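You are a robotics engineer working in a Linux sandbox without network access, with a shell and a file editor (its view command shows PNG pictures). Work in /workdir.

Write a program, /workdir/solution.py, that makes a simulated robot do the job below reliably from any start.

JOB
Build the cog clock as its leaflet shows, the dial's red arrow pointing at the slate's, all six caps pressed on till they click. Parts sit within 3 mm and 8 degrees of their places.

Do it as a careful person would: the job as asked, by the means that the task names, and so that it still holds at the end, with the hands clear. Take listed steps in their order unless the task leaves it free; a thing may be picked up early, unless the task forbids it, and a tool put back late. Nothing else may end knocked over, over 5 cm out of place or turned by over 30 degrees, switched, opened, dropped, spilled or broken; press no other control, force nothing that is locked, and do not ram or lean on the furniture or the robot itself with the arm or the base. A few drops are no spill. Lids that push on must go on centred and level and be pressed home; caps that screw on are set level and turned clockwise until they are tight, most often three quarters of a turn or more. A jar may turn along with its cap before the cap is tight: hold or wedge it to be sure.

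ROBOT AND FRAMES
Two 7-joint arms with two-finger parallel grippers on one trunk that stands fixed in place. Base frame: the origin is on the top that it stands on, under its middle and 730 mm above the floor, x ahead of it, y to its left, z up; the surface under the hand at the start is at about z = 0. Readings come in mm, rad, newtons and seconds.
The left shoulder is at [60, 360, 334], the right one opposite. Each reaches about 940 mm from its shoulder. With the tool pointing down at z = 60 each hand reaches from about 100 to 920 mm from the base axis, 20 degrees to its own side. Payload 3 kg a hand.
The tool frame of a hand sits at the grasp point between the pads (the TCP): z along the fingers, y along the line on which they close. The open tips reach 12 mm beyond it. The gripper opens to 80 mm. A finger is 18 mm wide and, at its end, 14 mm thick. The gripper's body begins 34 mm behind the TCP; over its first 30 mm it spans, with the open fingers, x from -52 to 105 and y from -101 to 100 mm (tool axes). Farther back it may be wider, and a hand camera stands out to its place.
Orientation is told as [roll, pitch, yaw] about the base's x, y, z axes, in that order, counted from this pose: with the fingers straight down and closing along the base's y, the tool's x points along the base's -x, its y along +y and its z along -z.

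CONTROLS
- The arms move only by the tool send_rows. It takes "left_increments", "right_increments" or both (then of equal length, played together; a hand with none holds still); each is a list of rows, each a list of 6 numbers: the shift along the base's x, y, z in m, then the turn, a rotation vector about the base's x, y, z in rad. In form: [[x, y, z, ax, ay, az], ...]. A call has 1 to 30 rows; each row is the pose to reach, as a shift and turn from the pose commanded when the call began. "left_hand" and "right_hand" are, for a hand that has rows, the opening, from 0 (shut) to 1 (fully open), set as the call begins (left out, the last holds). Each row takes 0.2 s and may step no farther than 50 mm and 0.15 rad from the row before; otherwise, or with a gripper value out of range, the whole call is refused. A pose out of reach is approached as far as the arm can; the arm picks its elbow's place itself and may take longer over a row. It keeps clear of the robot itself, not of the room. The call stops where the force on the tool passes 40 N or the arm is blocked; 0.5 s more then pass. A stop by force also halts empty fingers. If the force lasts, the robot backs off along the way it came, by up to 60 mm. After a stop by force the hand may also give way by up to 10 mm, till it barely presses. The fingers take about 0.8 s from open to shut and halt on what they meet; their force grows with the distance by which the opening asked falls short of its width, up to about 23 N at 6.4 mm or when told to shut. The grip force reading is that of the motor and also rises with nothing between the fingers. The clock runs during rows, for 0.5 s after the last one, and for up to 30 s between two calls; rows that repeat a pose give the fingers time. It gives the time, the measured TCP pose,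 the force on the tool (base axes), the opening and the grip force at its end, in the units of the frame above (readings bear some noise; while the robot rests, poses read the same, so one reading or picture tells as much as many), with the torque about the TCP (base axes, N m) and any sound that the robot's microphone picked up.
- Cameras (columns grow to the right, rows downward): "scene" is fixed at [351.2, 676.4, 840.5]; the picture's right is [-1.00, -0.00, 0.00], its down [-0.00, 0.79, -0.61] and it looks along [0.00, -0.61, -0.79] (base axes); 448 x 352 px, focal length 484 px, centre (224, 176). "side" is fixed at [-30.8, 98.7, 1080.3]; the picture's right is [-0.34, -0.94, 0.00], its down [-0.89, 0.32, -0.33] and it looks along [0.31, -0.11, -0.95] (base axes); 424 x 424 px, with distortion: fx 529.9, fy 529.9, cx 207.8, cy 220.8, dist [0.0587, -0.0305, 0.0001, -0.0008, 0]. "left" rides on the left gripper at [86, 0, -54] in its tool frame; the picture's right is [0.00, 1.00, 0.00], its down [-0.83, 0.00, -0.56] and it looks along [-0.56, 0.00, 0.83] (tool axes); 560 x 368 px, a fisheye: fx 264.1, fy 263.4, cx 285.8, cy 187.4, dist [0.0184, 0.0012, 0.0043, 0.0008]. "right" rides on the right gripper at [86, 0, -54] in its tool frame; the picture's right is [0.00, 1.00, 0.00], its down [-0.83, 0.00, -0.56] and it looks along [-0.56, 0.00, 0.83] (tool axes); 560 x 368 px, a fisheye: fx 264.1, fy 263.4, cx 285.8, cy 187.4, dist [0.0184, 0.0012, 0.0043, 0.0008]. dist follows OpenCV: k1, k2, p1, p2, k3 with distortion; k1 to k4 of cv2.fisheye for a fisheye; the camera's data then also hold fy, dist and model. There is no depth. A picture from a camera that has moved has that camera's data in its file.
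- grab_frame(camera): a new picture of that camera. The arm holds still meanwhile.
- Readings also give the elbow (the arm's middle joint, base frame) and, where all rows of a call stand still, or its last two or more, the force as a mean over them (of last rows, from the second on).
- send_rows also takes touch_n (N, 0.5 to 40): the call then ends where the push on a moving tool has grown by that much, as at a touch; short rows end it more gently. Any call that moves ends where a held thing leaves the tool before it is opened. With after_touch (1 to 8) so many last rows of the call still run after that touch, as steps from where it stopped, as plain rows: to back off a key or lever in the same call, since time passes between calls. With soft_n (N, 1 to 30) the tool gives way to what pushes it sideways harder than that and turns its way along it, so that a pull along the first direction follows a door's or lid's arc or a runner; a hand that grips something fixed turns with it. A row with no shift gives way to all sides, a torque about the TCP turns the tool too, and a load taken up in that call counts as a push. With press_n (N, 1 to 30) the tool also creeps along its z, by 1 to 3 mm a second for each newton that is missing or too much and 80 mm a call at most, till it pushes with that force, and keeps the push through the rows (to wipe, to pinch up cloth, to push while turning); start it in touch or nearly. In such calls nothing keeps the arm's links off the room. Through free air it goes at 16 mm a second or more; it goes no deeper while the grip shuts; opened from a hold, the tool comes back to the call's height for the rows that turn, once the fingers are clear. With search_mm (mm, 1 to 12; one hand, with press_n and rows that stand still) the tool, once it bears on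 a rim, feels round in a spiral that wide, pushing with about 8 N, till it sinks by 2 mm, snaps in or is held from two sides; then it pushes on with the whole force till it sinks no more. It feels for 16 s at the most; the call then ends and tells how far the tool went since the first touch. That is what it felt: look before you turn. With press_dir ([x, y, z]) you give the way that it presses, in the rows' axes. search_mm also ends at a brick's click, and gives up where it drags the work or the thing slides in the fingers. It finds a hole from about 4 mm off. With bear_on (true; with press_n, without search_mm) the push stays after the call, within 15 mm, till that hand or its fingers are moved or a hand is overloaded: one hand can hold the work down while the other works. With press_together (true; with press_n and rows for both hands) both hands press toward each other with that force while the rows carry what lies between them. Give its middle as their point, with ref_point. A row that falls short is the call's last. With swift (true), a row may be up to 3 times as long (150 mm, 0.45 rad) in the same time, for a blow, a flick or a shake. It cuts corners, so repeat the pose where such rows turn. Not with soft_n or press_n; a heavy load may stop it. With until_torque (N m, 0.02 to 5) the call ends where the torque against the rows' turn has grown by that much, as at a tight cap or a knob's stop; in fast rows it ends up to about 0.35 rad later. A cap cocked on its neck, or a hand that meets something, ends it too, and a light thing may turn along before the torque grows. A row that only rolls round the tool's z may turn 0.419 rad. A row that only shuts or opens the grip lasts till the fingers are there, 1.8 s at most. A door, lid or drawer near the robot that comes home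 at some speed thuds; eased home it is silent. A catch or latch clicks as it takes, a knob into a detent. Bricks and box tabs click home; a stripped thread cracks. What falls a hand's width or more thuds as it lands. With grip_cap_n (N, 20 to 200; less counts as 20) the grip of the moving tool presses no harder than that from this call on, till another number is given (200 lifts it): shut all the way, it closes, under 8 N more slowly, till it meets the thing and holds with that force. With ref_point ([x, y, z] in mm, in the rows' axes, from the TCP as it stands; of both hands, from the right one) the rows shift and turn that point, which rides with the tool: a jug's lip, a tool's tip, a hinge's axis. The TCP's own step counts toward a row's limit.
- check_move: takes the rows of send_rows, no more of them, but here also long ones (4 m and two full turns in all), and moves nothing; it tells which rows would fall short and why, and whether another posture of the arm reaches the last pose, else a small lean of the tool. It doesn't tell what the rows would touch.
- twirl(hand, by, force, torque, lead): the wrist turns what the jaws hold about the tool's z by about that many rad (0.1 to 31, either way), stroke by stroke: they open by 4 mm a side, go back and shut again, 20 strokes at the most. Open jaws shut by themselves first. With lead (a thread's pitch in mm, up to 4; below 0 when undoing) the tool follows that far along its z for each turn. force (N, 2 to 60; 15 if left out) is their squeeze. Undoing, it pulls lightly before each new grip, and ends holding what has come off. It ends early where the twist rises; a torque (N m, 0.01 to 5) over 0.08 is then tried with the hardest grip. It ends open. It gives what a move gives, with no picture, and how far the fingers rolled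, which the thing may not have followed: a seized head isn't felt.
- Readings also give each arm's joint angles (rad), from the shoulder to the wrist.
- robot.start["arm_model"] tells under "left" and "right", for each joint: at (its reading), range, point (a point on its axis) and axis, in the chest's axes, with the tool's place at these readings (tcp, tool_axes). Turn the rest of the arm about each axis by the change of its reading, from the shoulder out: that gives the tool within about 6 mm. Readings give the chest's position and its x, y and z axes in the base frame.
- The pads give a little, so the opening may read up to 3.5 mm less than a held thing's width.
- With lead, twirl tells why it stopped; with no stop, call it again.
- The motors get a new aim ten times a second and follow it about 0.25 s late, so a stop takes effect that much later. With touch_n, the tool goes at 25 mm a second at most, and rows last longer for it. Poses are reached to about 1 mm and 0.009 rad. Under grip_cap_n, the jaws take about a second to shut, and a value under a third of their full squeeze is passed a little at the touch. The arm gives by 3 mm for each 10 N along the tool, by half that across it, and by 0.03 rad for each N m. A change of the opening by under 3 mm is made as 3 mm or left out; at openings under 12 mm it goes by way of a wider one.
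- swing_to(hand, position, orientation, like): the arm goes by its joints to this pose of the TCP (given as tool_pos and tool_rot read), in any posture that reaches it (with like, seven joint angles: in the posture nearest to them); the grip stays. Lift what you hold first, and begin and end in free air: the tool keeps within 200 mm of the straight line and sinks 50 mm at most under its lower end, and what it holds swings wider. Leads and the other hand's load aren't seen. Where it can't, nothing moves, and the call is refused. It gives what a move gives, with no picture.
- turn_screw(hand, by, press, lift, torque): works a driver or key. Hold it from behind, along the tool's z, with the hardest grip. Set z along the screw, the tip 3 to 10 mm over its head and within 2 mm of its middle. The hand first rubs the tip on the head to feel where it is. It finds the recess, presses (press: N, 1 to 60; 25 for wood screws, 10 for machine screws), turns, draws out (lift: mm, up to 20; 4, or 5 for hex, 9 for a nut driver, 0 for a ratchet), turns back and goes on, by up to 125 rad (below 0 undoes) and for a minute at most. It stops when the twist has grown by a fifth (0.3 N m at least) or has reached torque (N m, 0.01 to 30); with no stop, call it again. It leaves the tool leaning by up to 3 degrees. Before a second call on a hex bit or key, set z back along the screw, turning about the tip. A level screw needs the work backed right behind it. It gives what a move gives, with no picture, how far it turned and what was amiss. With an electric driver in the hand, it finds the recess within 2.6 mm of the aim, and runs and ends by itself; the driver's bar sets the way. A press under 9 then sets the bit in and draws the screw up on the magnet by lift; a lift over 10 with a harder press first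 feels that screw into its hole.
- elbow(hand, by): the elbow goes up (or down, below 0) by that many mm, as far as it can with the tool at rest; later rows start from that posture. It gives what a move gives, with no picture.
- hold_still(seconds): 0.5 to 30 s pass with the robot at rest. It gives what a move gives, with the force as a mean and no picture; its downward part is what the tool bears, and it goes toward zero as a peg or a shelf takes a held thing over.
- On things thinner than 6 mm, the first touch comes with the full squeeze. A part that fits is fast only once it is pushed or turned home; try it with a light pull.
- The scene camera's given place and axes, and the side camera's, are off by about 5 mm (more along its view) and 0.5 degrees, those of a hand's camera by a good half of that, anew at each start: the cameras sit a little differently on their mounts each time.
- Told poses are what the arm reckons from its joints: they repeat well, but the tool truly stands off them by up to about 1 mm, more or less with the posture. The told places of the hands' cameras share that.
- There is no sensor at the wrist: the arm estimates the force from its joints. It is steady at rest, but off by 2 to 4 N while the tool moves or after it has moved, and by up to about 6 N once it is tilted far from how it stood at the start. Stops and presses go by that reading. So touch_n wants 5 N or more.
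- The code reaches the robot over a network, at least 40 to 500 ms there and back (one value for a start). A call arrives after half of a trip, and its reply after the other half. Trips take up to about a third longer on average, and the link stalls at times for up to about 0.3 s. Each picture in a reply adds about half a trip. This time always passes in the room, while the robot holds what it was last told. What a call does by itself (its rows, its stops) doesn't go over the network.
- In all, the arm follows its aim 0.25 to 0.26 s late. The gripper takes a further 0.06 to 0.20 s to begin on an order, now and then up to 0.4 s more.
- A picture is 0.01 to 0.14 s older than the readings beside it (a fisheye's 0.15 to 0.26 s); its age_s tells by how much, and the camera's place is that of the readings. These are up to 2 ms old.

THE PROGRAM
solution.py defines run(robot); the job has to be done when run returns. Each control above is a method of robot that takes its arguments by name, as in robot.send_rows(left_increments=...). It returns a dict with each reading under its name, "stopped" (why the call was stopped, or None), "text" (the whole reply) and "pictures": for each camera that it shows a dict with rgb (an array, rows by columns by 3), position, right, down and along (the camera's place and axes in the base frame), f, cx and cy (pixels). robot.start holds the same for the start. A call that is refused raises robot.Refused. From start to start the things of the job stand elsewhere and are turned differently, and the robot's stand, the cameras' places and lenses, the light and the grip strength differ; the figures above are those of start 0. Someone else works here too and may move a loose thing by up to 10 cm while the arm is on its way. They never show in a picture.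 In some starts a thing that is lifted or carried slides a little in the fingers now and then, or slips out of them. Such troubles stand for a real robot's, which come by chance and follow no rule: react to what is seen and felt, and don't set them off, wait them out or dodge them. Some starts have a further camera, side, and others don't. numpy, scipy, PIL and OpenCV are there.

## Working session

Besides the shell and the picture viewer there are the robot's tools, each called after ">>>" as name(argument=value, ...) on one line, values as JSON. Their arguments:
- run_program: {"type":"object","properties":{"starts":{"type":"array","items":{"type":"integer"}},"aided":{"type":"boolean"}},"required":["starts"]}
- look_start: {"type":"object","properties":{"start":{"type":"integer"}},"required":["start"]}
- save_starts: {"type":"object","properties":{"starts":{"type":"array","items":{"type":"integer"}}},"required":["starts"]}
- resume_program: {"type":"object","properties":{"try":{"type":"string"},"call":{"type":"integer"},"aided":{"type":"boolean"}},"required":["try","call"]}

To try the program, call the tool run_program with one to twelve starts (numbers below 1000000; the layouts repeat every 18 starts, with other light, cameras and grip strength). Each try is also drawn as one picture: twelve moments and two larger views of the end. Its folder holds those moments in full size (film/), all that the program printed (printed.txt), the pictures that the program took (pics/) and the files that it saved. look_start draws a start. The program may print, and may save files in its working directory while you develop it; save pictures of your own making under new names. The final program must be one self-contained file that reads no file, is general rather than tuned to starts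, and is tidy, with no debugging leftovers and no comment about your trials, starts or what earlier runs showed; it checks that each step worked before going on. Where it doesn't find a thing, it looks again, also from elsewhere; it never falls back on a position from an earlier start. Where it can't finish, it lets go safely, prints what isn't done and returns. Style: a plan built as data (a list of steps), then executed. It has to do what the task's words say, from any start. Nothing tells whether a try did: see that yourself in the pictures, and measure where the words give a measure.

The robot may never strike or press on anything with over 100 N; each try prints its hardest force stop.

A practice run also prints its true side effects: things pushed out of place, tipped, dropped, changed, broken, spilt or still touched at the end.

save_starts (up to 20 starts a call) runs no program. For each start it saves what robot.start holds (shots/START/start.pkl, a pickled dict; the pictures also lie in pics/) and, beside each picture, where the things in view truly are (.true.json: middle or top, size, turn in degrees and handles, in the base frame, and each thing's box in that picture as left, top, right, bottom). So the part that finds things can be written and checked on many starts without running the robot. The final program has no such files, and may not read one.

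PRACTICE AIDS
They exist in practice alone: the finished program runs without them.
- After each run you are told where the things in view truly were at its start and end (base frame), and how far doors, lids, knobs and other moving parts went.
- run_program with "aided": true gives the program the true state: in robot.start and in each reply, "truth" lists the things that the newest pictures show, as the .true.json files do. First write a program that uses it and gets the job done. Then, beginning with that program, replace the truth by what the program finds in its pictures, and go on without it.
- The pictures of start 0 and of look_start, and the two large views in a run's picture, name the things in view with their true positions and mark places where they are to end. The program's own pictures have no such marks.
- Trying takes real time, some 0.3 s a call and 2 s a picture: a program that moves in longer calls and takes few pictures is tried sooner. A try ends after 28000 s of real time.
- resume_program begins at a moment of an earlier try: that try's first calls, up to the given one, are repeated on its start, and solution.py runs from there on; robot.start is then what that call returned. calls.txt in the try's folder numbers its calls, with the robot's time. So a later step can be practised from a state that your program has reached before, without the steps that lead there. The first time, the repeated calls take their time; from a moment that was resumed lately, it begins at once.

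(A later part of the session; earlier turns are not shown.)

```bash
cd /workdir; cat dev/src/40_linkage.py dev/src/60_room.py
```

```text
# ---------------------------------------------------------------- the arms

SIDES = {"left": 1, "right": -1}
CLICK = "snap"
SHUT = 5.0


class Linkage:
    """The joints of one arm. Methods take a stack of postures, one row of seven angles each."""

    REST = np.array([0, 0.2, 0, 2.3, 0, 0.65, 0])
    RADII = np.array([58, 58, 62, 50, 58, 52, 58, 50])
    ELBOW_REACH = 400.0

    def __init__(self, model, chest):
        self.zero, self.limits = np.array(model["at"]), np.array(model["range"])
        self.points, self.axes = chest @ model["point"], unit(np.array(model["axis"])) @ chest.rot.T
        self.tool = chest @ Pose(model["tcp"], Rotation.from_matrix(np.array(model["tool_axes"]).T).as_matrix())

    def chain(self, postures):
        """The joints' points and axes, and the tool's position and rotation."""
        rot, shift = np.tile(np.eye(3), (len(postures), 1, 1)), np.zeros((len(postures), 3))
        points, axes = [], []
        for point, axis, change in zip(self.points, self.axes, (postures - self.zero).T):
            points.append(rot @ point + shift)
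            axes.append(rot @ axis)
            rot = rot @ Rotation.from_rotvec(np.outer(change, axis)).as_matrix()
            shift = points[-1] - rot @ point
        return np.stack(points, 1), np.stack(axes, 1), rot @ self.tool.pos + shift, rot @ self.tool.rot

    def poses(self, postures):
        return [Pose(*pair) for pair in zip(*self.chain(postures)[2:])]

    def nearer(self, postures, pos, rot, bias):
        """The postures after a step toward the tool's aims, as near to the bias as it can be, and how far off they were."""
        points, axes, tip, now = self.chain(postures)
        error = np.c_[(pos - tip) / 300, Rotation.from_matrix(rot @ now.transpose(0, 2, 1)).as_rotvec()]
        slope = np.concatenate([np.cross(axes, tip[:, None] - points) / 300, axes], 2)
        inverse = slope @ np.linalg.inv(slope.transpose(0, 2, 1) @ slope + 2e-3 * np.eye(6))
        step = bias + np.einsum("nij,nj->ni", inverse, error - np.einsum("nij,ni->nj", slope, bias))
        return np.clip(postures + np.clip(step, -0.4, 0.4), *self.limits.T), np.linalg.norm(error, axis=1)

    def solve(self, poses):
        """Elbow-up postures for the tool poses, and how far each stays from the joints' limits (below 0: out of reach)."""
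        pos, rot = np.array([p.pos for p in poses]), np.array([p.rot for p in poses])
        wrist = pos - 207 * rot[:, :, 2] - self.points[0]
        postures = np.tile(self.REST, (len(poses), 1))
        postures[:, 0] = np.sign(self.axes[0, 2]) * np.arctan2(wrist[:, 1], wrist[:, 0])
        _, axes, _, now = self.chain(postures)
        twist = (Rotation.from_matrix(rot @ now.transpose(0, 2, 1)).as_rotvec() * axes[:, 6]).sum(1)
        middle = self.limits[6].mean()
        postures[:, 6] = middle + wrap(twist - middle, 2 * np.pi)
        for round_ in range(25):
            postures, error = self.nearer(postures, pos, rot, -0.3 * postures * [0, 0, round_ < 18, 0, 0, 0, 0])
        return postures, np.where(error < 0.005, self.slack(postures), -1)

    def track(self, posture, poses):
        """The postures passed as the arm follows rows from a posture: it turns its joints as little as it can."""
        postures = [posture[None]]
        for pose in poses:
            halfway, _ = self.nearer(postures[-1], pose.pos, pose.rot, 0 * postures[0])
            postures.append(self.nearer(halfway, pose.pos, pose.rot, 0 * postures[0])[0])
        return np.vstack(postures)

    def slack(self, postures):
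        return np.minimum(postures - self.limits[:, 0], self.limits[:, 1] - postures).min(axis=1)

    def balls(self, postures):
        """The centres of balls of RADII that cover the arm from the elbow to the hand."""
        points, axes, tip, rot = self.chain(postures)
        elbow, wrist, hinge, aside, ahead = points[:, 3], points[:, 5], axes[:, 3], axes[:, 5], rot[:, :, 2]
        forearm = axes[:, 4] * ((elbow - wrist) * axes[:, 4]).sum(axis=1, keepdims=True)
        return np.stack([elbow - 55 * hinge, elbow + 55 * hinge, wrist + 0.68 * forearm, wrist + 0.33 * forearm + 60 * aside,
                         wrist, wrist + 80 * aside, tip - 235 * ahead, tip - 150 * ahead], 1)


def in_steps(start, poses, shift, degrees):
    """The way from the start through the poses, in steps no longer than given."""
    steps = []
    for before, pose in zip([start, *poses], poses):
        count = int(max(np.divide(before.gap(pose), (shift, degrees))) + 0.999)
        steps += [before.toward(pose, (i + 1) / count) for i in range(count)]
    return steps


class Arm:
    """One arm with its hand and camera.

    The aim is the pose last commanded, the load is in the tool's frame, and the retreat is the way out of a tight place.
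    """

    def __init__(self, robot, side):
        self.robot, self.side, start = robot, side, robot.start
        self.linkage = Linkage(start["arm_model"][side], Pose(start["chest position"], np.transpose(start["chest axes"])))
        self.load, self.retreat, self.sounds = None, [], ""
        self.mount, self.board_tint = None, np.zeros(2, np.float32)
        self.note(start)

    def note(self, reply):
        lean = Rotation.from_euler("xyz", reply[self.side + "_tool_rot"]).as_matrix()
        self.aim = self.pose = Pose(reply[self.side + "_tool_pos"], lean @ TOOL_DOWN)
        self.posture, self.opening = np.array(reply[self.side + "_joint angles"]), reply[self.side + "_gripper_width"]
        self.sounds += reply.get("text", "").partition("heard")[2].partition("\n")[0]
        if self.load and self.opening < SHUT:
            part, self.load = self.load.carried(self.pose), None
            raise Slip(part)

    def rows(self, poses):
        rows, before = [], np.zeros(3)
        for pose in poses:
            spin = rotvec(pose.rot @ self.aim.rot.T)
            before = min(spin, spin - 2 * np.pi * unit(spin), key=lambda choice: np.linalg.norm(choice - before))
            rows.append(np.r_[(pose.pos - self.aim.pos) / 1000, before].tolist())
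        return {self.side + "_increments": rows}

    def reaches(self, poses):
        """The robot's own word on whether the arm can pass through the poses."""
        picks = np.unique(np.linspace(0, len(poses) - 1, 30).round().astype(int))
        try:
            return "fall short" not in self.robot.check_move(**self.rows([poses[i] for i in picks]))["text"]
        except self.robot.Refused:
            return False

    def send(self, poses, **options):
        """Sends one call of rows. Tells whether the hand got to the last pose."""
        try:
            reply = self.robot.send_rows(**self.rows(poses), **options)
        except self.robot.Refused as refusal:
            raise Trouble(f"a move of the {self.side} arm was refused: {refusal}") from None
        self.note(reply)
        if not reply["stopped"] and self.pose.near(poses[-1], 2.5, 1.5):
            self.aim = poses[-1].toward(self.pose, 0.5)
        return not reply["stopped"] and self.pose.near(poses[-1], 6, 3)

    def move(self, poses, stride=40.0, **options):
        """Moves through the poses. Tells whether the way was free."""
        for _ in range(20):
            steps = in_steps(self.aim, poses, stride, 7.5) + poses[-1:]
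            if not self.send(steps[:30], **options):
                return False
            if not (poses := steps[30:]):
                return True
        return False

    def follow(self, *ways):
        for way in ways:
            if not all(self.aim.near(pose, 1, 0.5) for pose in way) and not self.move(way):
                raise Trouble(f"the {self.side} arm was stopped on its way")

    def settle(self, pose):
        """Goes to the pose, and makes up for what the joints fall short by."""
        self.move([pose], stride=10)
        for _ in range(2):
            if np.linalg.norm((self.pose.pos - pose.pos)[:2]) > 0.25:
                self.aim = self.pose
                self.send([pose] * 2)

    def sink(self, height, force, stride):
        """Lowers the hand to the height, or till it meets the force. Returns how far above that height it ends."""
        self.move([Pose([*self.aim.pos[:2], height], self.aim.rot)], stride, touch_n=force)
        return self.pose.pos[2] - height

    def bear_down(self, force):
        """Pushes down with the force and keeps the push up, so that what snaps in also goes all the way home.

        Past the most that the robot meters, the hand is sent a little deeper instead.
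        """
        if force <= 30:
            self.send([self.aim] * 10, press_n=force, press_dir=[0, 0, -1])
        else:
            self.send([self.aim.shifted(-0.9 * Z)] * 10)

    def lift(self, height):
        """Raises the hand to the height, or as near to it as the joints go freely."""
        way = in_steps(self.aim, [Pose([*self.aim.pos[:2], height], self.aim.rot)], 3, 90)
        if free := list(compress(way, np.cumprod(self.linkage.slack(self.linkage.track(self.posture, way)[1:]) > 0.01))):
            self.move(free[-1:], stride=12)

    def swing_to(self, pose, like=None, tries=1):
        """Goes by the joints, through free air, to the pose: elbow up, or like a given posture. Tells whether the robot would.

        Its search for a way round its own body does not succeed every time.
        """
        lean = Rotation.from_matrix(pose.rot @ TOOL_DOWN).as_euler("xyz")
        like = self.linkage.solve([pose])[0][0] if like is None else like
        order = dict(hand=self.side, position=pose.pos.tolist(), orientation=lean.tolist(), like=like.tolist())
        for _ in range(tries):
            with suppress(self.robot.Refused):
                reply = self.robot.swing_to(**order)
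                self.note(reply)
                if reply["stopped"]:
                    raise Trouble(f"the {self.side} arm was stopped on its way")
                return True
        return False

    def grip(self, opening):
        self.send([self.aim] * 3, **{self.side + "_hand": opening / 80})

    def let_go(self, opening):
        self.load = None
        self.grip(opening)

    def look(self):
        picture = self.robot.grab_frame(camera=self.side)["pictures"][self.side]
        self.mount = self.mount or find_mount(picture, self.opening)
        view = View(picture, self.opening, self.mount)
        view.tint -= self.board_tint
        return view


# ---------------------------------------------------------------- keeping clear

ALOFT = 160.0
OPENING = 27
SLACK = 0.02
GATES = {side: Pose([410, 200 * sign, 230], TOOL_DOWN) for side, sign in SIDES.items()}
PARKED = {side: Pose([340, 390 * sign, 430], TOOL_DOWN) for side, sign in SIDES.items()}


def hand_boxes(opening, berth=0.0):
    """The fingers and the body of the hand, the body widened by the berth."""
    return np.array(finger_boxes(opening) + [(low - berth * (X + Y), high + berth * (X + Y)) for low, high in BODY_BOXES])


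def boxes_gaps(boxes, points):
    """How far each point lies outside all of the boxes."""
    beyond = np.maximum(boxes[:, 0] - points[:, None], points[:, None] - boxes[:, 1])
    return (np.linalg.norm(np.maximum(beyond, 0), axis=-1) + np.minimum(beyond.max(axis=-1), 0)).min(axis=1)


def box_points(boxes, spacing):
    """Points along the edges of boxes."""
    points = []
    for low, high in boxes:
        lattice = np.array(list(product(*(np.linspace(a, b, int((b - a) / spacing) + 2) for a, b in zip(low, high)))))
        points.append(lattice[((lattice == low) | (lattice == high)).sum(axis=1) >= 2])
    return np.vstack(points)


@cache
def hand_points(opening):
    return box_points(hand_boxes(opening), 45)


def placed(poses, points):
    """The points as each of the poses carries them."""
    return np.einsum("nij,kj->nki", [pose.rot for pose in poses], points) + np.array([pose.pos for pose in poses])[:, None]


def solids_gap(solids, points):
    return np.min([solid.distance(pose.inv @ points) for solid, pose in solids], axis=0)


def outline_points(pose, half):
    corners = np.c_[half * [[1, 1], [-1, 1], [-1, -1], [1, -1]], [0] * 4]
    sides = zip(corners, np.roll(corners, 1, axis=0))
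    return pose @ np.vstack([np.linspace(a, b, int(np.linalg.norm(b - a) / 6)) for a, b in sides])


class Room:
    """What a hand has to keep clear of: the ground, walls and leaflet, and things as points with margins."""

    def __init__(self, scene, aim=None, ignored=None):
        self.ground = scene.ground
        face = np.array([-np.sin(np.radians(LEAFLET_LEAN)), 0, np.cos(np.radians(LEAFLET_LEAN))])
        low, high = scene.leaflet_span
        leaflet = Solid([face, Z, -Y, Y], [6 * face, LEAFLET_TOP * Z, (low - 10) * Y, (high + 10) * Y])
        walls = [Solid([Y], [scene.table_low[1] * Y]), Solid([-X], [scene.table_high[0] * X])]
        self.solids = [(leaflet, scene.leaflet)] + [(wall, scene.board) for wall in walls]
        pins = np.vstack([np.linspace([x, y, 0], [x, y, height], height // 4) for x, y, height in PINS.values()])
        clouds = [(outline_points(scene.board, scene.board_half + 1), 0), (outline_points(scene.slate, SLATE_HALF + 1), 0),
                  (scene.slate @ (pins - 2.5 * Z), 2.5), *((part.hull, 0) for part in scene.built),
                  *((thing.hull, 0 if thing is aim else 1.5) for thing in scene.loose if thing is not ignored)]
        self.points = np.vstack([points for points, _ in clouds])
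        self.margins = np.concatenate([[margin] * len(points) for points, margin in clouds])

    def floor_gaps(self, poses, points):
        """For each pose: how far the points that it carries stay above the ground."""
        points = placed(poses, points)
        return (points[..., 2] - self.ground(points, 1.5)).min(axis=1)

    def wall_gaps(self, poses, balls):
        """For each pose: how far the hand and the arm's balls stay from the walls and the leaflet; fingers may come nearer."""
        hand = (solids_gap(self.solids, placed(poses, hand_points(80))) + 12 * (hand_points(80)[:, 2] > -30)).min(axis=1)
        return np.minimum(hand, (solids_gap(self.solids, balls) - Linkage.RADII).min(axis=1))

    def arm_gap(self, arm, pose):
        """How far the arm stays from the board and the things, with its hand at the pose."""
        balls = arm.linkage.balls(arm.linkage.solve([pose])[0])[0]
        return np.min(np.minimum(cdist(balls, self.points).min(axis=1), balls[:, 2] - BOARD_TOP) - Linkage.RADII)

    def thing_gap(self, pose, boxes, frame=Pose(), limit=25.0):
        """How far boxes, given in a frame on the tool, stay from the things."""
        points = (pose @ frame).inv @ self.points
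        near = np.all((points > boxes[:, 0].min(axis=0) - limit) & (points < boxes[:, 1].max(axis=0) + limit), axis=1)
        return (boxes_gaps(boxes, points[near]) - self.margins[near]).min(initial=limit)

    def gap(self, poses, opening, load=None):
        """How far the hand, and the load in it, stay from the ground and the things in all of these poses."""
        boxes = hand_boxes(opening, 4)
        gaps = [self.floor_gaps(poses, hand_points(opening)).min()] + [self.thing_gap(pose, boxes) for pose in poses]
        if load:
            box = np.array([[load.kind.hull.min(axis=0), load.kind.hull.max(axis=0)]])
            gaps += [self.floor_gaps(poses, load.hull[::5]).min()] + [self.thing_gap(pose, box, load.pose) for pose in poses]
        return min(gaps)

    def clear_way(self, poses, opening, margin, _arm=None):
        """The poses if the hand keeps the margin in all of them, else None."""
        return poses if all(self.gap([pose], opening) > margin for pose in reversed(poses)) else None

    def can_slide(self, part, shift):
        """Whether a small part can slide so far and come no nearer to a thing or an edge."""
        gaps = cdist(np.linspace(part.middle, part.middle + shift, 21)[:, :2], self.points[:, :2]).min(axis=1)
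        return gaps.min() >= min(gaps[0] - 0.5, part.kind.hub + 6)

    def space_at(self, point):
        """A measure of how well a hand gets at a part there: by its distance from things and edges, and from what is tall."""
        near = np.linalg.norm((self.points - point)[:, :2], axis=1).min()
        return min(near, 28) + 0.2 * min(solids_gap(ROBOT_BLOCKERS + self.solids, point), 150)

    def passable(self, arm, way):
        """Whether the hand and its load keep well clear of the ground and the things on this way."""
        return self.gap([way[0], *in_steps(way[0], way, 12, 6)], round(arm.opening), arm.load) > 8


def body_gaps(arm, poses, postures):
    """For each pose: how much room the hand and the arm have to spare from the post, the pedestals and the other shoulder.

    Round each pedestal the robot keeps a berth of its own for the hand. The post is drawn too large, so a lack counts less there.
    """
    hand, balls = placed(poses, hand_points(OPENING)), arm.linkage.balls(postures)
    points, radii = np.hstack([hand, balls]), np.r_[[0] * hand.shape[1], Linkage.RADII]
    other = arm.linkage.points[0] * [1, -1, 1]
    shoulder = np.linalg.norm(np.maximum(np.abs(points - other) - 70 * Y, 0), axis=2) - 58 - radii - 14
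    post = solids_gap(POST, points) - radii - 14
    kept = np.interp(hand[..., 2], (10, 45, 150, 200), (88, 101, 101, 90))
    berth = np.hypot(hand[..., 0] - 60, np.abs(hand[..., 1]) - 360) - kept
    return np.hstack([shoulder, np.maximum(post, 0.3 * post), berth, 2 * solids_gap(PEDESTALS, hand) - 14,
                      solids_gap(PEDESTALS, balls[:, 4:]) - Linkage.RADII[4:]]).min(axis=1)


def within_reach(arm, room, postures):
    """Whether the arm, passing these postures, keeps its elbow up and stays off its limits, the robot's body and the walls.

    It may leave a tight place, but not go farther into it.
    """
    poses, slack, swivel = arm.linkage.poses(postures), arm.linkage.slack(postures), np.abs(postures[:, 2])
    body = body_gaps(arm, poses, postures)
    walls = room.wall_gaps(poses, arm.linkage.balls(postures)) if room else [np.inf]
    return (slack.min() >= np.clip(slack[0] - 0.003, 0, SLACK) and swivel.max() < max(0.9, swivel[0] + 0.2)
            and min(body) > min(5, body[0]) - 2 and min(walls) > min(6, walls[0]) - 2)


def strain(arm, room, poses):
    """For each pose: a cost that grows as the arm nears its limits, a straight wrist, the robot or the walls; infinite past them.

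    Reaching round behind the post costs, too.
    """
    postures, slack = arm.linkage.solve(poses)
    body, walls = body_gaps(arm, poses, postures), room.wall_gaps(poses, arm.linkage.balls(postures))
    cost = (np.interp(slack, (0, 0.12, 0.28), (100, 19, 0)) + np.interp(postures[:, 5], (0.2, 0.45), (15, 0))
            + np.interp(body, (-8, 4, 20), (100, 16, 0)) + np.interp(postures[:, 0], (1.5, 1.7), (0, 100))
            + np.maximum(30 - walls, 0))
    return np.where((slack > SLACK) & (body > -8) & (walls > 8), cost, np.inf)


def between(*postures):
    """The postures passed while the joints go evenly from one to the next."""
    return np.vstack([np.linspace(a, b, int(np.abs(b - a).max() / 0.1) + 2) for a, b in zip(postures, postures[1:])])


def crossings(arm, goal):
    """Ways to the goal as the joints would swing: directly, with both ends drawn away from the robot, and by the middle."""
    leave, enter = (pose.shifted(X * max(0, np.interp(pose.pos[1] * SIDES[arm.side], (130, 300), (300, 380)) - pose.pos[0]))
                    for pose in (arm.aim, goal))
    end, first, last, middle = arm.linkage.solve([goal, leave, enter, Pose([400, 100 * SIDES[arm.side], 220], TOOL_DOWN)])[0]
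    first[6] = arm.posture[6] + wrap(first[6] - arm.posture[6], 2 * np.pi)
    middle[6] = (first[6] + last[6]) / 2
    routes = [(arm.aim, [arm.posture, end], goal), (leave, [first, last], enter), (leave, [first, middle, last], enter)]
    for start, via, finish in routes:
        yield [arm.aim, *in_steps(arm.aim, [start, *arm.linkage.poses(between(*via))[1:-1], finish, goal], 50, 10)]


def low_ways(arm, room, goal, then):
    """Free ways to the goal and on, each as low as it can be: up to some height, by a ramp or straight, across, and down."""
    for across, (rise, slope) in product(crossings(arm, goal), ((15, 0.5), (15, 100), (0, 0.3))):
        run = np.cumsum([0] + [np.linalg.norm((b.pos - a.pos)[:2]) for a, b in zip(across, across[1:])])
        line = np.linspace(arm.aim.pos[2], goal.pos[2], len(across))
        ceiling = np.minimum(line[0] + rise + slope * (run + 3), line[-1] + 15 + max(slope, 0.5) * (run[-1] - run + 3))
        for floor in [0] + [height for height in (50, 70, 90, 110, 130, 160, 200, 260) if height > line.min()]:
            way = [Pose([*pose.pos[:2], z], pose.rot) for pose, z in zip(across, np.minimum(np.maximum(line, floor), ceiling))]
            if room is None or room.passable(arm, way):
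                if within_reach(arm, room, arm.linkage.track(arm.posture, in_steps(arm.aim, [*way, goal, *then], 40, 10))):
                    yield way
                    break


def ways_up(arm, room, pose, posture):
    """Free ways from the pose and posture up to where the arm can swing to its gate, each with the posture that it ends in.

    Last come those that leave it to the robot to get round its own post, unless the elbow could meet a wall meanwhile.
    """
    climb, roundabout = max(ALOFT - pose.pos[2], 0), []
    tops = [pose.shifted(share * (GATES[arm.side].pos - pose.pos) * (X + Y) + climb * Z) for share in (0, 0.2, 0.4, 0.6, 0.8)]
    costs, gate = strain(arm, room, tops) + 2 * np.arange(len(tops)), arm.linkage.solve([GATES[arm.side]])[0][0]
    for i, rise in product(np.argsort(costs), (15, 45, ALOFT, 0)):
        start, corner = (pose.shifted(min(height, rise, climb) * Z) for height in (15, ALOFT))
        way = [start, *in_steps(start, [corner, tops[i]], 40, 10)]
        if np.isfinite(costs[i]) and (i or rise == 15):
            postures = arm.linkage.track(posture, way)
            if within_reach(arm, room, postures) and room.passable(arm, way):
                if within_reach(arm, room, between(postures[-1], gate)):
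                    yield way, postures[-1]
                else:
                    roundabout.append((way, postures[-1]))
    if solids_gap(room.solids, arm.linkage.points[1]) > Linkage.ELBOW_REACH:
        yield from roundabout
```

```bash
cd /workdir; cat dev/src/25_catalogue.py dev/src/50_scene.py dev/src/55_recognition.py
```

```text
# ---------------------------------------------------------------- the kit

BOARD_TOP, SLATE_TOP = 12.0, 24.0
SLATE_HALF = np.array([118.0, 85.0])
BORE, DISC, BLADE = 2.8, 3.0, 1.5


@dataclass(frozen=True)
class Colour:
    """The tints that a material shows, measured from the board's: a line from dull to full, and a margin."""
    dull: tuple
    full: tuple
    margin: float
    dark: bool = False

    def likeness(self, tint):
        span = np.subtract(self.full, self.dull)
        share = np.clip((tint - self.dull) @ span / (span @ span), 0, 1)
        miss = np.linalg.norm(tint - self.dull - share[..., None] * span, axis=-1)
        return 1 / (1 + (miss / self.margin) ** 4)


BRASS = Colour((0.0, -0.3), (0.25, -1.2), 0.13)
COPPER = Colour((0.25, -0.18), (0.8, -0.55), 0.14)
TEAL = Colour((-0.6, 0.03), (-1.6, 0.1), 0.15)
RED = Colour((0.35, 0.03), (1.3, 0.0), 0.14)
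TAN = Colour((0.02, -0.17), (0.2, -0.45), 0.11)
STEEL = Colour((-0.14, 0.04), (-0.22, 0.08), 0.09)
PEARL = Colour((-0.1, -0.03), (-0.2, -0.02), 0.08)
CREAM = Colour((-0.13, -0.06), (-0.17, -0.1), 0.09)
BLACK = Colour((-0.12, 0.03), (-0.24, 0.06), 0.11, dark=True)


@dataclass(frozen=True, eq=False)
class Kind:
    """A sort of part. Its frame lies in the middle of its foot, with z along the bore."""
    name: str
    family: str
    colour: Colour
    shape: Shape
    hull: np.ndarray
    height: float
    hub: float
    period: float
    count: int = 1

    @property
    def core(self):
        return Z * self.height / 2

    @property
    def faces(self):
        """The colours that it may show from above; the dial has a brass back."""
        return [self.colour] + [BRASS] * (self.family == "dial")

    @cached_property
    def reach(self):
        return np.linalg.norm(self.hull[:, :2], axis=1).max()

    @property
    def brim(self):
        """The points of the hull that stand out from the hub."""
        return self.hull[np.linalg.norm(self.hull[:, :2], axis=1) > self.hub + 0.5]


def drum(radius, low, high, spacing=3.0):
    """Points on the side of a cylinder."""
    ring = circle(radius, max(16, round(2 * np.pi * radius / spacing)))
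    return np.vstack([np.c_[ring, [z] * len(ring)] for z in np.linspace(low, high, round((high - low) / spacing) + 1)])


def disc(radius):
    return np.vstack([drum(r, 0, DISC) for r in np.arange(radius, 9, -4)])


def hub(radius, height):
    return Shape().prism(circle(radius), 0, height).paint(circle(BORE, 12), height).paint(circle(BORE, 12), 0, -Z)


def wheel(name, colour, diameter, spokes):
    shape, rim, pitch = hub(8, 12), diameter / 2 - 7.5, 2 * np.pi / spokes
    for k in range(spokes):
        arc = np.linspace((k + 1) * pitch - np.arcsin(2 / rim), k * pitch + np.arcsin(2 / rim), round(rim * pitch / 4))
        t, r = np.r_[(k + 0.5) * pitch, arc], np.r_[2 / np.sin(pitch / 2), [rim] * len(arc)]
        shape.prism(np.c_[r * np.cos(t), r * np.sin(t)], 0, DISC, convex=False)
    return Kind(name, "wheel", colour, shape, np.vstack([drum(8, 0, 12), disc(diameter / 2)]), 12, 8, 360 / spokes)


def dial():
    shape = hub(8, 12).prism(circle(44, 48), 0, DISC).paint(circle(40, 48), DISC, style=Shape.DARK_LINE)
    shape.paint([(-5.8, 13.2), (5.8, 13.2), (0, 24.5)], DISC)
    return Kind("dial", "dial", CREAM, shape, np.vstack([drum(8, 0, 12), disc(44)]), 12, 8, 360)


def spacer(name, colour, height, count=1):
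    return Kind(name, "spacer", colour, hub(7.9, height), drum(8, 0, height), height, 8, 0, count)


def cap():
    shape = Shape().stack(circle(8.05), [(1, 0), (1, 7.5), (0.93, 9.2), (0.72, 10.7), (0.41, 11.6), (0.05, 12)])
    return Kind("cap", "cap", PEARL, shape.paint(circle(BORE, 12), 0, -Z), drum(8, 0, 12), 12, 8, 0, 6)


def clock_hand(name, length, width):
    blade = np.array([(-1.6, 5), (1.6, 5), (width / 2, 0.67 * length), (0, length), (-width / 2, 0.67 * length)])
    shape = hub(7.5, 9).prism(blade, 0, BLADE)
    rim = np.vstack([np.linspace(a, b, 9) for a, b in zip(blade[1:], np.roll(blade, -1, axis=0)[1:])])
    hull = np.vstack([drum(7.5, 0, 9), *(np.c_[rim, [z] * len(rim)] for z in (0, BLADE))])
    return Kind(name, "hand", BLACK, shape, hull, 9, 7.5, 360)


KINDS = {kind.name: kind for kind in [
    wheel("big steel wheel", STEEL, 69, 5), wheel("big brass wheel", BRASS, 75, 6), wheel("teal wheel", TEAL, 53, 4),
    wheel("copper wheel", COPPER, 55, 5), wheel("small brass wheel", BRASS, 45, 3), dial(), cap(),
    spacer("tall spacer", TAN, 30), spacer("middle spacer", RED, 20), spacer("short spacer", BLACK, 10, 2),
    clock_hand("hour hand", 29.3, 9.3), clock_hand("minute hand", 41, 6.9)]}
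DISCS = [kind for kind in KINDS.values() if kind.family in ("wheel", "dial")]
SMALL = [kind for kind in KINDS.values() if kind not in DISCS]

# The slate's pins: x, y and height in the slate's frame, whose y points along the red arrow.
PINS = {"centre": (0, 0, 68), "lower right": (62, -34, 20), "upper left": (-64, 30, 20),
        "right": (78, 17, 30), "left": (-76, -24, 30), "upper right": (50, 52, 40)}


def rounded(half, radius):
    corner = circle(radius, 16)
    return np.vstack([corner[np.arange(4 * k, 4 * k + 5) % 16] + (np.array(half) - radius) * sign
                      for k, sign in enumerate([(1, 1), (-1, 1), (-1, -1), (1, -1)])])


def slate_shape():
    border, arrow = rounded((111.1, 78.15), 9), [(-8.5, 62.3), (0, 77.5), (8.5, 62.3)]
    shape = Shape(3.0).paint(border, 0, style=Shape.LIGHT_LINE).paint(arrow, 0)
    for x, y, height in PINS.values():
        for u in circle(2.5, 16):
            faces = [turn(Z, half) @ [*unit(u), 0] for half in (-11.25, 11.25)]
            shape.edge([x + u[0], y + u[1], 3], [x + u[0], y + u[1], height - 5], *faces, Shape.SMOOTH)
    return shape


SLATE = slate_shape()


# ---------------------------------------------------------------- finding things

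LEAFLET_LEAN, LEAFLET_TOP = 63.0, 270.0
POST = [(solid, Pose()) for solid in [Shape().prism(circle(52, 12), 0, 60).solids[0],
                                      Solid.box([-130, -34, 60], [78, 34, 145]), Solid.box([-28, -28, 60], [28, 28, 600])]]
PEDESTALS = [(Shape().prism(outline, 0, top).solids[0], Pose([60, y, 0])) for y in (360, -360) for outline, top in [
    (circle(70, 12), 420), ([(-160, -62), (5, -94), (25, -60), (25, 60), (5, 94), (-160, 62)], 22),
    ([(-150, -58), (0, -70), (0, 70), (-150, 58)], 120)]]
ROBOT_BLOCKERS = POST + PEDESTALS


class Grid:
    """A level raster of cells about a pose."""

    def __init__(self, frame, low, high, cell):
        self.frame, self.cell = frame, cell
        self.xs, self.ys = (np.arange(a, b, cell) for a, b in zip(low, high))
        self.points = frame @ np.dstack([*np.meshgrid(self.xs, self.ys, indexing="ij"), np.zeros((len(self.xs), len(self.ys)))])

    def at_height(self, z):
        return self.points * [1, 1, 0] + np.multiply.outer(z, Z)

    def near(self, point, radius):
        return np.linalg.norm((self.points - point)[..., :2], axis=-1) < radius


def rectified(view, points):
    """The tint and light that a view shows at points, and a weight that grows with its sharpness there."""
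    pixels, offset = view.project(points), view.pose.pos - points
    sharpness = np.maximum(2e4 * offset[..., 2] / np.linalg.norm(offset, axis=-1) ** 3, 0)
    seen = (sample(np.float32(view.unhidden()), pixels) > 0.99) & view.in_frame(pixels)
    return sample(np.float32(np.dstack([view.tint, view.light])), pixels), seen * sharpness ** 4


def blend(layers):
    """The weighted mean of layers of values; 0 where none has weight."""
    total = sum(weight for _, weight in layers)[..., None] + 1e-20
    return sum(np.atleast_3d(values) * weight[..., None] for values, weight in layers) / total


def standing_out(colours, usable, step):
    """How each cell differs from those around it. Edges that run along the raster, as the board's do, don't count."""
    known, contrasts = np.where(usable[..., None], colours, np.float32(np.nan)), []
    for axis in (0, 1):
        row = np.sort(np.stack([np.roll(known, k * step, axis) for k in range(-5, 6)], axis=-1))
        middle = np.maximum(np.isfinite(row).sum(axis=-1, keepdims=True) - 1, 0) // 2
        change = np.nan_to_num(known - np.take_along_axis(row, middle, -1)[..., 0])
        contrasts.append(np.dstack([change[..., :2] / 0.085, change[..., 2] / np.where(change[..., 2] > 0, 0.25, 0.7)]))
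    first = np.linalg.norm(contrasts[0], axis=2) < np.linalg.norm(contrasts[1], axis=2)
    return np.clip(np.where(first[..., None], *contrasts), -3, 3)


def rim_match(kind, tint, usable, cell):
    """For each cell of a raster: how well the rim of a wheel or dial around it shows, with none of its colour beyond."""
    size = int(55 / cell)
    r = cell * np.hypot(*np.ogrid[-size:size + 1, -size:size + 1]) - kind.reach
    ring, halo = np.abs(r + 5) < 2, np.abs(r - 5) < 2
    kernel = np.float32(ring / ring.sum() - 0.8 * halo / halo.sum())
    return np.max([cv2.filter2D(np.float32(usable * colour.likeness(tint)), -1, kernel) for colour in kind.faces], axis=0)


def arrow_redness(slate, views):
    """How red the views show the reddest spot about where the arrow of a slate at this pose would be."""
    points = Grid(slate, (-14, 58), (15, 80), 1.0).points
    return cv2.blur(np.float32(blend([rectified(view, points) for view in views])[..., 0]), (5, 5)).max()


def largest(mask):
    _, labels, stats, _ = cv2.connectedComponentsWithStats(np.uint8(mask))
    return labels == 1 + stats[1:, cv2.CC_STAT_AREA].argmax() if len(stats) > 1 else mask


def rectangle_distance(pose, half, points):
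    """How far points lie outside a level rectangle; below 0 inside it."""
    beyond = np.abs((pose.inv @ points)[..., :2]) - half
    return np.linalg.norm(np.maximum(beyond, 0), axis=-1) + np.minimum(beyond.max(axis=-1), 0)


@dataclass(eq=False)
class Spot:
    """Something that has not been seen from close by: the kinds that it may be, the room it takes, and how far off it may lie."""
    kinds: list
    middle: np.ndarray
    hull: np.ndarray
    weight: float
    spread: int = 10


@dataclass(eq=False)
class Part:
    """A part whose kind and pose are known."""
    kind: Kind
    pose: Pose
    weight = 1.0

    @property
    def kinds(self):
        return [self.kind]

    @property
    def middle(self):
        return self.pose @ self.kind.core

    @property
    def hull(self):
        return self.pose @ self.kind.hull

    @property
    def overturned(self):
        """Whether it is a wheel or dial that stands on its hub."""
        return self.kind in DISCS and self.pose.tilt > 90

    def carried(self, by):
        return Part(self.kind, by @ self.pose)

    def head_up(self):
        """A spacer is alike at both ends, so the upper one counts as its head."""
        flipped = self.kind.family == "spacer" and self.pose.tilt > 90
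        return Part(self.kind, self.pose.turned(turn(self.pose.rot[:, 0], 180), self.middle)) if flipped else self


class Scene:
    """What is known of the board, the slate, the surroundings and the parts."""

    def __init__(self, views):
        self.loose, self.seated, self.slate, self.stale = [], [], None, False
        self.find_board(views)
        self.find_surroundings(views)

    @property
    def built(self):
        return [part.carried(self.slate) for part in self.seated]

    def unseated(self, kinds):
        return [kind for kind in kinds if sum(part.kind is kind for part in self.seated) < kind.count]

    def find_board(self, views):
        grid = Grid(Pose(), (-100, -800), (800, 800), 2.5)
        layers = [rectified(view, grid.at_height(BOARD_TOP)) for view in views]
        share = blend([(np.linalg.norm(colours[..., :2], axis=2) < 0.09, weight) for colours, weight in layers])
        mask = largest(cv2.morphologyEx(np.uint8(share[..., 0] > 0.5), cv2.MORPH_OPEN, np.ones((7, 7))))
        if mask.sum() * grid.cell ** 2 < 5e4:
            raise Trouble("the board is not in sight")
        centre, size, degrees = cv2.minAreaRect(np.float32(grid.points[mask][:, :2]))
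        self.board, self.board_half = Pose([*centre, BOARD_TOP], turn(Z, wrap(degrees, 90))), np.sort(size) / 2
        for axis, sign in [(0, -1), (0, 1), (1, -1), (1, 1)] * 2:
            self.fit_board_side(views, axis, sign)
        beside = (self.board_distance(grid.points) > 15) & (self.board_distance(grid.points) < 70)
        self.table_tint = np.median(blend(layers)[beside & (sum(weight for _, weight in layers) > 0)][:, :2], axis=0)

    def fit_board_side(self, views, axis, sign):
        out, side = sign * np.eye(3)[axis], Shape(6.0)
        middle, along = out * self.board_half[axis], np.eye(3)[1 - axis] * self.board_half[1 - axis]
        side.edge(middle - along, middle + along, Z, out, Shape.SMOOTH)
        ways = freedom([10 * self.board.rot @ out], [2 * Z][axis:])
        moved = self.board.inv @ Fit(side, self.board, views, ways, ROBOT_BLOCKERS).refine(6, 4, 3).pose
        outward = (moved @ middle - middle) @ out
        self.board = self.board @ Pose(out * outward / 2, turn(Z, moved.yaw / 2))
        self.board_half[axis] += outward / 2

    def find_surroundings(self, views):
        """Measures how far the table reaches to each side, and where the leaflet stands behind the board."""
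        grid = Grid(self.board, (-520, -760), (420, 760), 3.0)
        table = np.zeros(grid.points.shape[:2], bool)
        for view in views:
            green = (np.linalg.norm(view.tint - self.table_tint, axis=2) < 0.08) & view.unhidden()
            pixels = view.project(grid.at_height(0))
            table |= (sample(np.float32(green), pixels) > 0.9) & view.in_frame(pixels)
        table = cv2.morphologyEx(np.uint8(table), cv2.MORPH_OPEN, np.ones((3, 3))) > 0
        across = grid.ys[table[np.abs(grid.xs) < self.board_half[0]].mean(axis=0) > 0.3]
        along = grid.xs[table[:, np.abs(grid.ys) < self.board_half[1]].mean(axis=1) > 0.15]
        self.table_low, self.table_high = np.array([along.min(), across.min()]), np.array([along.max(), across.max()])
        behind = grid.xs - self.board_half[0]
        hidden = table[(behind > 75) & (behind < 120)].mean(axis=0) < 0.2
        covered = largest(hidden[None] & (np.abs(grid.ys) < self.board_half[1] + 60))[0]
        feet = (table[:, covered] * np.where(behind < 75, grid.xs, 0)[:, None]).max(axis=0) + grid.cell
        slope, foot = siegelslopes(np.maximum(feet, self.board_half[0]), grid.ys[covered])
        self.leaflet = self.board @ Pose([foot, 0, -BOARD_TOP], turn(Z, -np.degrees(np.arctan(slope))))
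        self.leaflet_span = grid.ys[covered].min(), grid.ys[covered].max()

    def board_distance(self, points):
        return rectangle_distance(self.board, self.board_half, points)

    def ground(self, points, margin=0.0):
        """The height of the table, the board, the slate or a seated wheel under points."""
        height = np.where(self.board_distance(points) < margin, BOARD_TOP, 0.0)
        if self.slate is not None:
            height[rectangle_distance(self.slate, SLATE_HALF, points) < margin] = SLATE_TOP
        for kind, foot in [(part.kind, self.slate @ part.pose.pos) for part in self.seated if part.kind in DISCS]:
            over = np.linalg.norm((points - foot)[..., :2], axis=-1) < kind.reach + margin
            height[over] = np.maximum(height[over], foot[2] + DISC)
        return height

    def expect(self, part, spread=10):
        """Notes that a part should have come to rest under the place where it was last."""
        drop = Z * (self.ground(part.middle[None])[0] - part.hull[:, 2].min())
        self.loose.append(Spot([part.kind], part.middle + drop, part.hull + drop, 2.0, spread))

    def suspect(self, tips):
        """Notes, as spots of no weight, that something unseen may lie under each of the finger tips."""
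        self.loose += [Spot(SMALL, tip - 6 * Z, tip - np.outer((0, 6), Z), 0.0, 14) for tip in tips]

    def blockers(self):
        """What may hide the edges of a part."""
        found = [(Solid.box([*-self.board_half + 1, -BOARD_TOP], [*self.board_half - 1, -1]), self.board), *ROBOT_BLOCKERS]
        if self.slate is not None:
            found.append((Solid.box([*-SLATE_HALF + 3, -12], [*SLATE_HALF - 3, -1]), self.slate))
        return found + [(solid, part.pose) for part in self.built for solid in part.kind.shape.solids]

    def find_slate(self, views):
        """Finds the slate anywhere on the board. Tells whether it was found."""
        grid = Grid(self.board, -self.board_half - 160, self.board_half + 160, 3.0)
        layers = [rectified(view, grid.at_height(SLATE_TOP)) for view in views]
        bluish = [(np.where((colours[..., 1] > 0.05) & (colours[..., 0] < -0.1), 1, -1), weight) for colours, weight in layers]
        image = np.float32(blend(bluish)[..., 0])
        patch, tries = Grid(Pose(), (-150, -150), (151, 151), grid.cell), []
        for degrees in range(0, 180, 3):
            distance = rectangle_distance(Pose(rot=turn(Z, degrees)), SLATE_HALF, patch.points)
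            score = cv2.filter2D(image, -1, np.float32(-np.sign(distance) * (distance > -25) * (distance < 12)))
            tries.append((score.max(), degrees, grid.at_height(SLATE_TOP).reshape(-1, 3)[score.argmax()]))
        _, degrees, centre = max(tries, key=lambda t: t[0])
        poses = [Pose(centre, self.board.rot @ turn(Z, degrees + half)) for half in (0, 180)]
        merits = [arrow_redness(pose, views) + (self.slate is not None and pose.near(self.slate, 300, 90)) for pose in poses]
        fit = Fit(SLATE, poses[np.argmax(merits)], views, FLAT, play=1).refine(8, 6, 4, 3, 3).judge()
        if fit.share > 0.28:
            self.slate = fit.pose
        return fit.share > 0.28

    def open_ground(self, points):
        """Which points lie on the table or the board, clear of the slate, the leaflet and the robot."""
        local, paper = (self.board.inv @ points)[..., :2], self.leaflet.inv @ points
        clear = np.all((local > self.table_low + 8) & (local < self.table_high - 8), axis=-1)
        beside = np.maximum(self.leaflet_span[0] - paper[..., 1], paper[..., 1] - self.leaflet_span[1])
        clear &= (paper[..., 0] < -3) | (beside > 10 + paper[..., 0])
        clear &= rectangle_distance(self.slate, SLATE_HALF, points) > 3
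        for solid, pose in ROBOT_BLOCKERS:
            clear &= solid.distance(pose.inv @ points) > 2
        return clear

    def spots(self, views, grid):
        """Places in the grid where something lies, each with the kinds of part that it may be."""
        points = grid.at_height(self.ground(grid.points) + 5)
        free, found = self.open_ground(points), []
        layers = [rectified(view, points) for view in views]
        tint = blend(layers)[..., :2]
        for kind in sorted(self.unseated(DISCS), key=lambda kind: -rim_match(kind, tint, free, grid.cell).max()):
            match = rim_match(kind, tint, free, grid.cell)
            centre = points.reshape(-1, 3)[match.argmax()]
            if match.max() > 0.3:
                found.append(Spot([kind], centre, kind.hull + centre - 5 * Z, 1.0))
                free &= ~grid.near(centre, kind.reach + 8)
        step = round(8 / grid.cell)
        contrast = blend([(standing_out(colours, free & (weight > 0), step), weight) for colours, weight in layers])
        strength = np.linalg.norm(contrast, axis=2) * free
        count, labels = cv2.connectedComponents(np.uint8(strength > 0.8))
        for label in range(1, count):
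            blob = labels == label
            if blob.sum() * grid.cell ** 2 > 40 and strength[blob].max() > 1.1:
                core = blob & (strength >= np.median(strength[blob]))
                ruled_out = BLACK if contrast[core][:, 2].mean() > -0.3 else PEARL
                likeness = [kind.colour.likeness(tint[core]).mean() * (kind.colour is not ruled_out) for kind in SMALL]
                if max(likeness) > 0.15:
                    kinds, cells = [kind for kind, like in zip(SMALL, likeness) if like > 0.7 * max(likeness)], points[blob]
                    hull = np.vstack([cells[::2] + Z * (z - 5) for z in np.arange(max(kind.height for kind in kinds), 0, -8)])
                    weight = max(likeness) * min(1, len(cells) * grid.cell ** 2 / 150)
                    found.append(Spot(kinds, points[core].mean(axis=0), hull, weight))
        return found




# ---------------------------------------------------------------- telling parts and their poses


def resting_turns(kind):
    """The rotations at which the round body of a part may rest on level ground."""
    if kind in DISCS:
        yaws = np.arange(0, kind.period, 12) if kind.family == "wheel" else [0]
        return [turn(Z, yaw) @ turn(X, flip) for yaw in yaws for flip in (0, 180)]
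    lying = [turn(Z, yaw) @ turn(X, 90) for yaw in range(0, 360 if kind.family == "cap" else 180, 20)]
    return [np.eye(3), *lying] + [turn(X, 180)] * (kind.family == "cap")


def settled(kind, rot, middle, ground):
    """The pose at which a part, turned so and with its hub over the middle, touches the ground."""
    pose = Pose(middle - rot @ kind.core, rot)
    hull = pose @ kind.hull
    return pose.shifted(Z * np.max(ground(hull) - hull[:, 2]))


def part_fit(kind, pose, views, ways, blockers=(), play=0.8, doubt=0.0):
    return Fit(kind.shape, pose, views, ways, blockers, None if kind.family == "dial" else kind.colour, play, doubt)


def body_fits(scene, kind, spot, views):
    """The best fits of a part without its blade: flat on each level nearby, or leaning on a step between two."""
    middle = spot.middle
    around = middle + np.c_[np.vstack([circle(kind.reach + 6), circle(spot.spread)]), np.zeros(48)]
    levels, uphill = np.unique(scene.ground(around)), (around - middle).T @ scene.ground(around)
    body = replace(kind, shape=hub(kind.hub, kind.height), hull=drum(kind.hub, 0, kind.height)) if kind.family == "hand" else kind
    flat = [(settled(body, rot, middle, lambda _: level), FLAT, 0.02 * (rot[2, 2] < 0.9))
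            for level in levels for rot in resting_turns(kind)]
    leans = [turn(np.cross(uphill, Z), degrees) for degrees in ((10, 20) if kind in DISCS else (15, 30, 45)) if len(levels) > 1]
    leaning = [(settled(body, lean @ rot, middle, lambda _: level), FREE, 0.05)
               for level in levels[:-1] for lean in leans for rot in resting_turns(kind) if rot[2, 2] > 0 or kind in SMALL]
    fits = [part_fit(body, pose, views, ways, scene.blockers(), doubt=doubt).seek(spot.spread)
            for pose, ways, doubt in flat + leaning]
    return best((fit.refine(4, 3, 3, 2).judge() for fit in best(fits, 12)), 4)


def spun_fits(kind, fit):
    """The best fits of a dial or hand among all its turns about the axis that a fit has found."""
    flips = [np.eye(3)] + [turn(X, 180)] * (kind.family == "hand")
    poses = [fit.pose.turned(fit.pose.rot @ turn(Z, yaw) @ flip @ fit.pose.rot.T, fit.pose @ kind.core)
             for yaw in range(0, 360, 6) for flip in flips]
    fits = best((part_fit(kind, pose, fit.views[-1:], fit.ways, fit.blockers).judge(2.5) for pose in poses), 3)
    return [part_fit(kind, spun.pose, fit.views, fit.ways, fit.blockers, doubt=fit.doubt).refine(5, 4, 3, 2).judge()
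            for spun in fits]


def convincing(kind, fit):
    return fit.share > (0.27 if kind.colour.dark else 0.38)


def recognise(scene, kinds, spot, views):
    """The loose part that the views show at the spot, or None."""
    found = []
    for kind in scene.unseated(kinds):
        fits = body_fits(scene, kind, spot, views)
        if kind.period == 360:
            fits = [spun for fit in fits[:2] for spun in spun_fits(kind, fit)]
        fits += [part_fit(kind, fit.pose, views, FREE, fit.blockers, doubt=0.05).refine(5, 4, 3, 3, 2, 2).judge()
                 for fit in best(fits, 3)]
        for fit in fits:
            part = Part(kind, fit.pose)
            apart = all(np.linalg.norm(part.middle - other.middle) > 8 for other in scene.built)
            sunk = np.max(scene.ground(part.hull, -4) - part.hull[:, 2], initial=0)
            if convincing(kind, fit) and apart and sunk < 4:
                found.append((fit.net, part.carried(Pose(sunk * Z))))
    return max(found, key=lambda entry: entry[0])[1].head_up() if found else None
```

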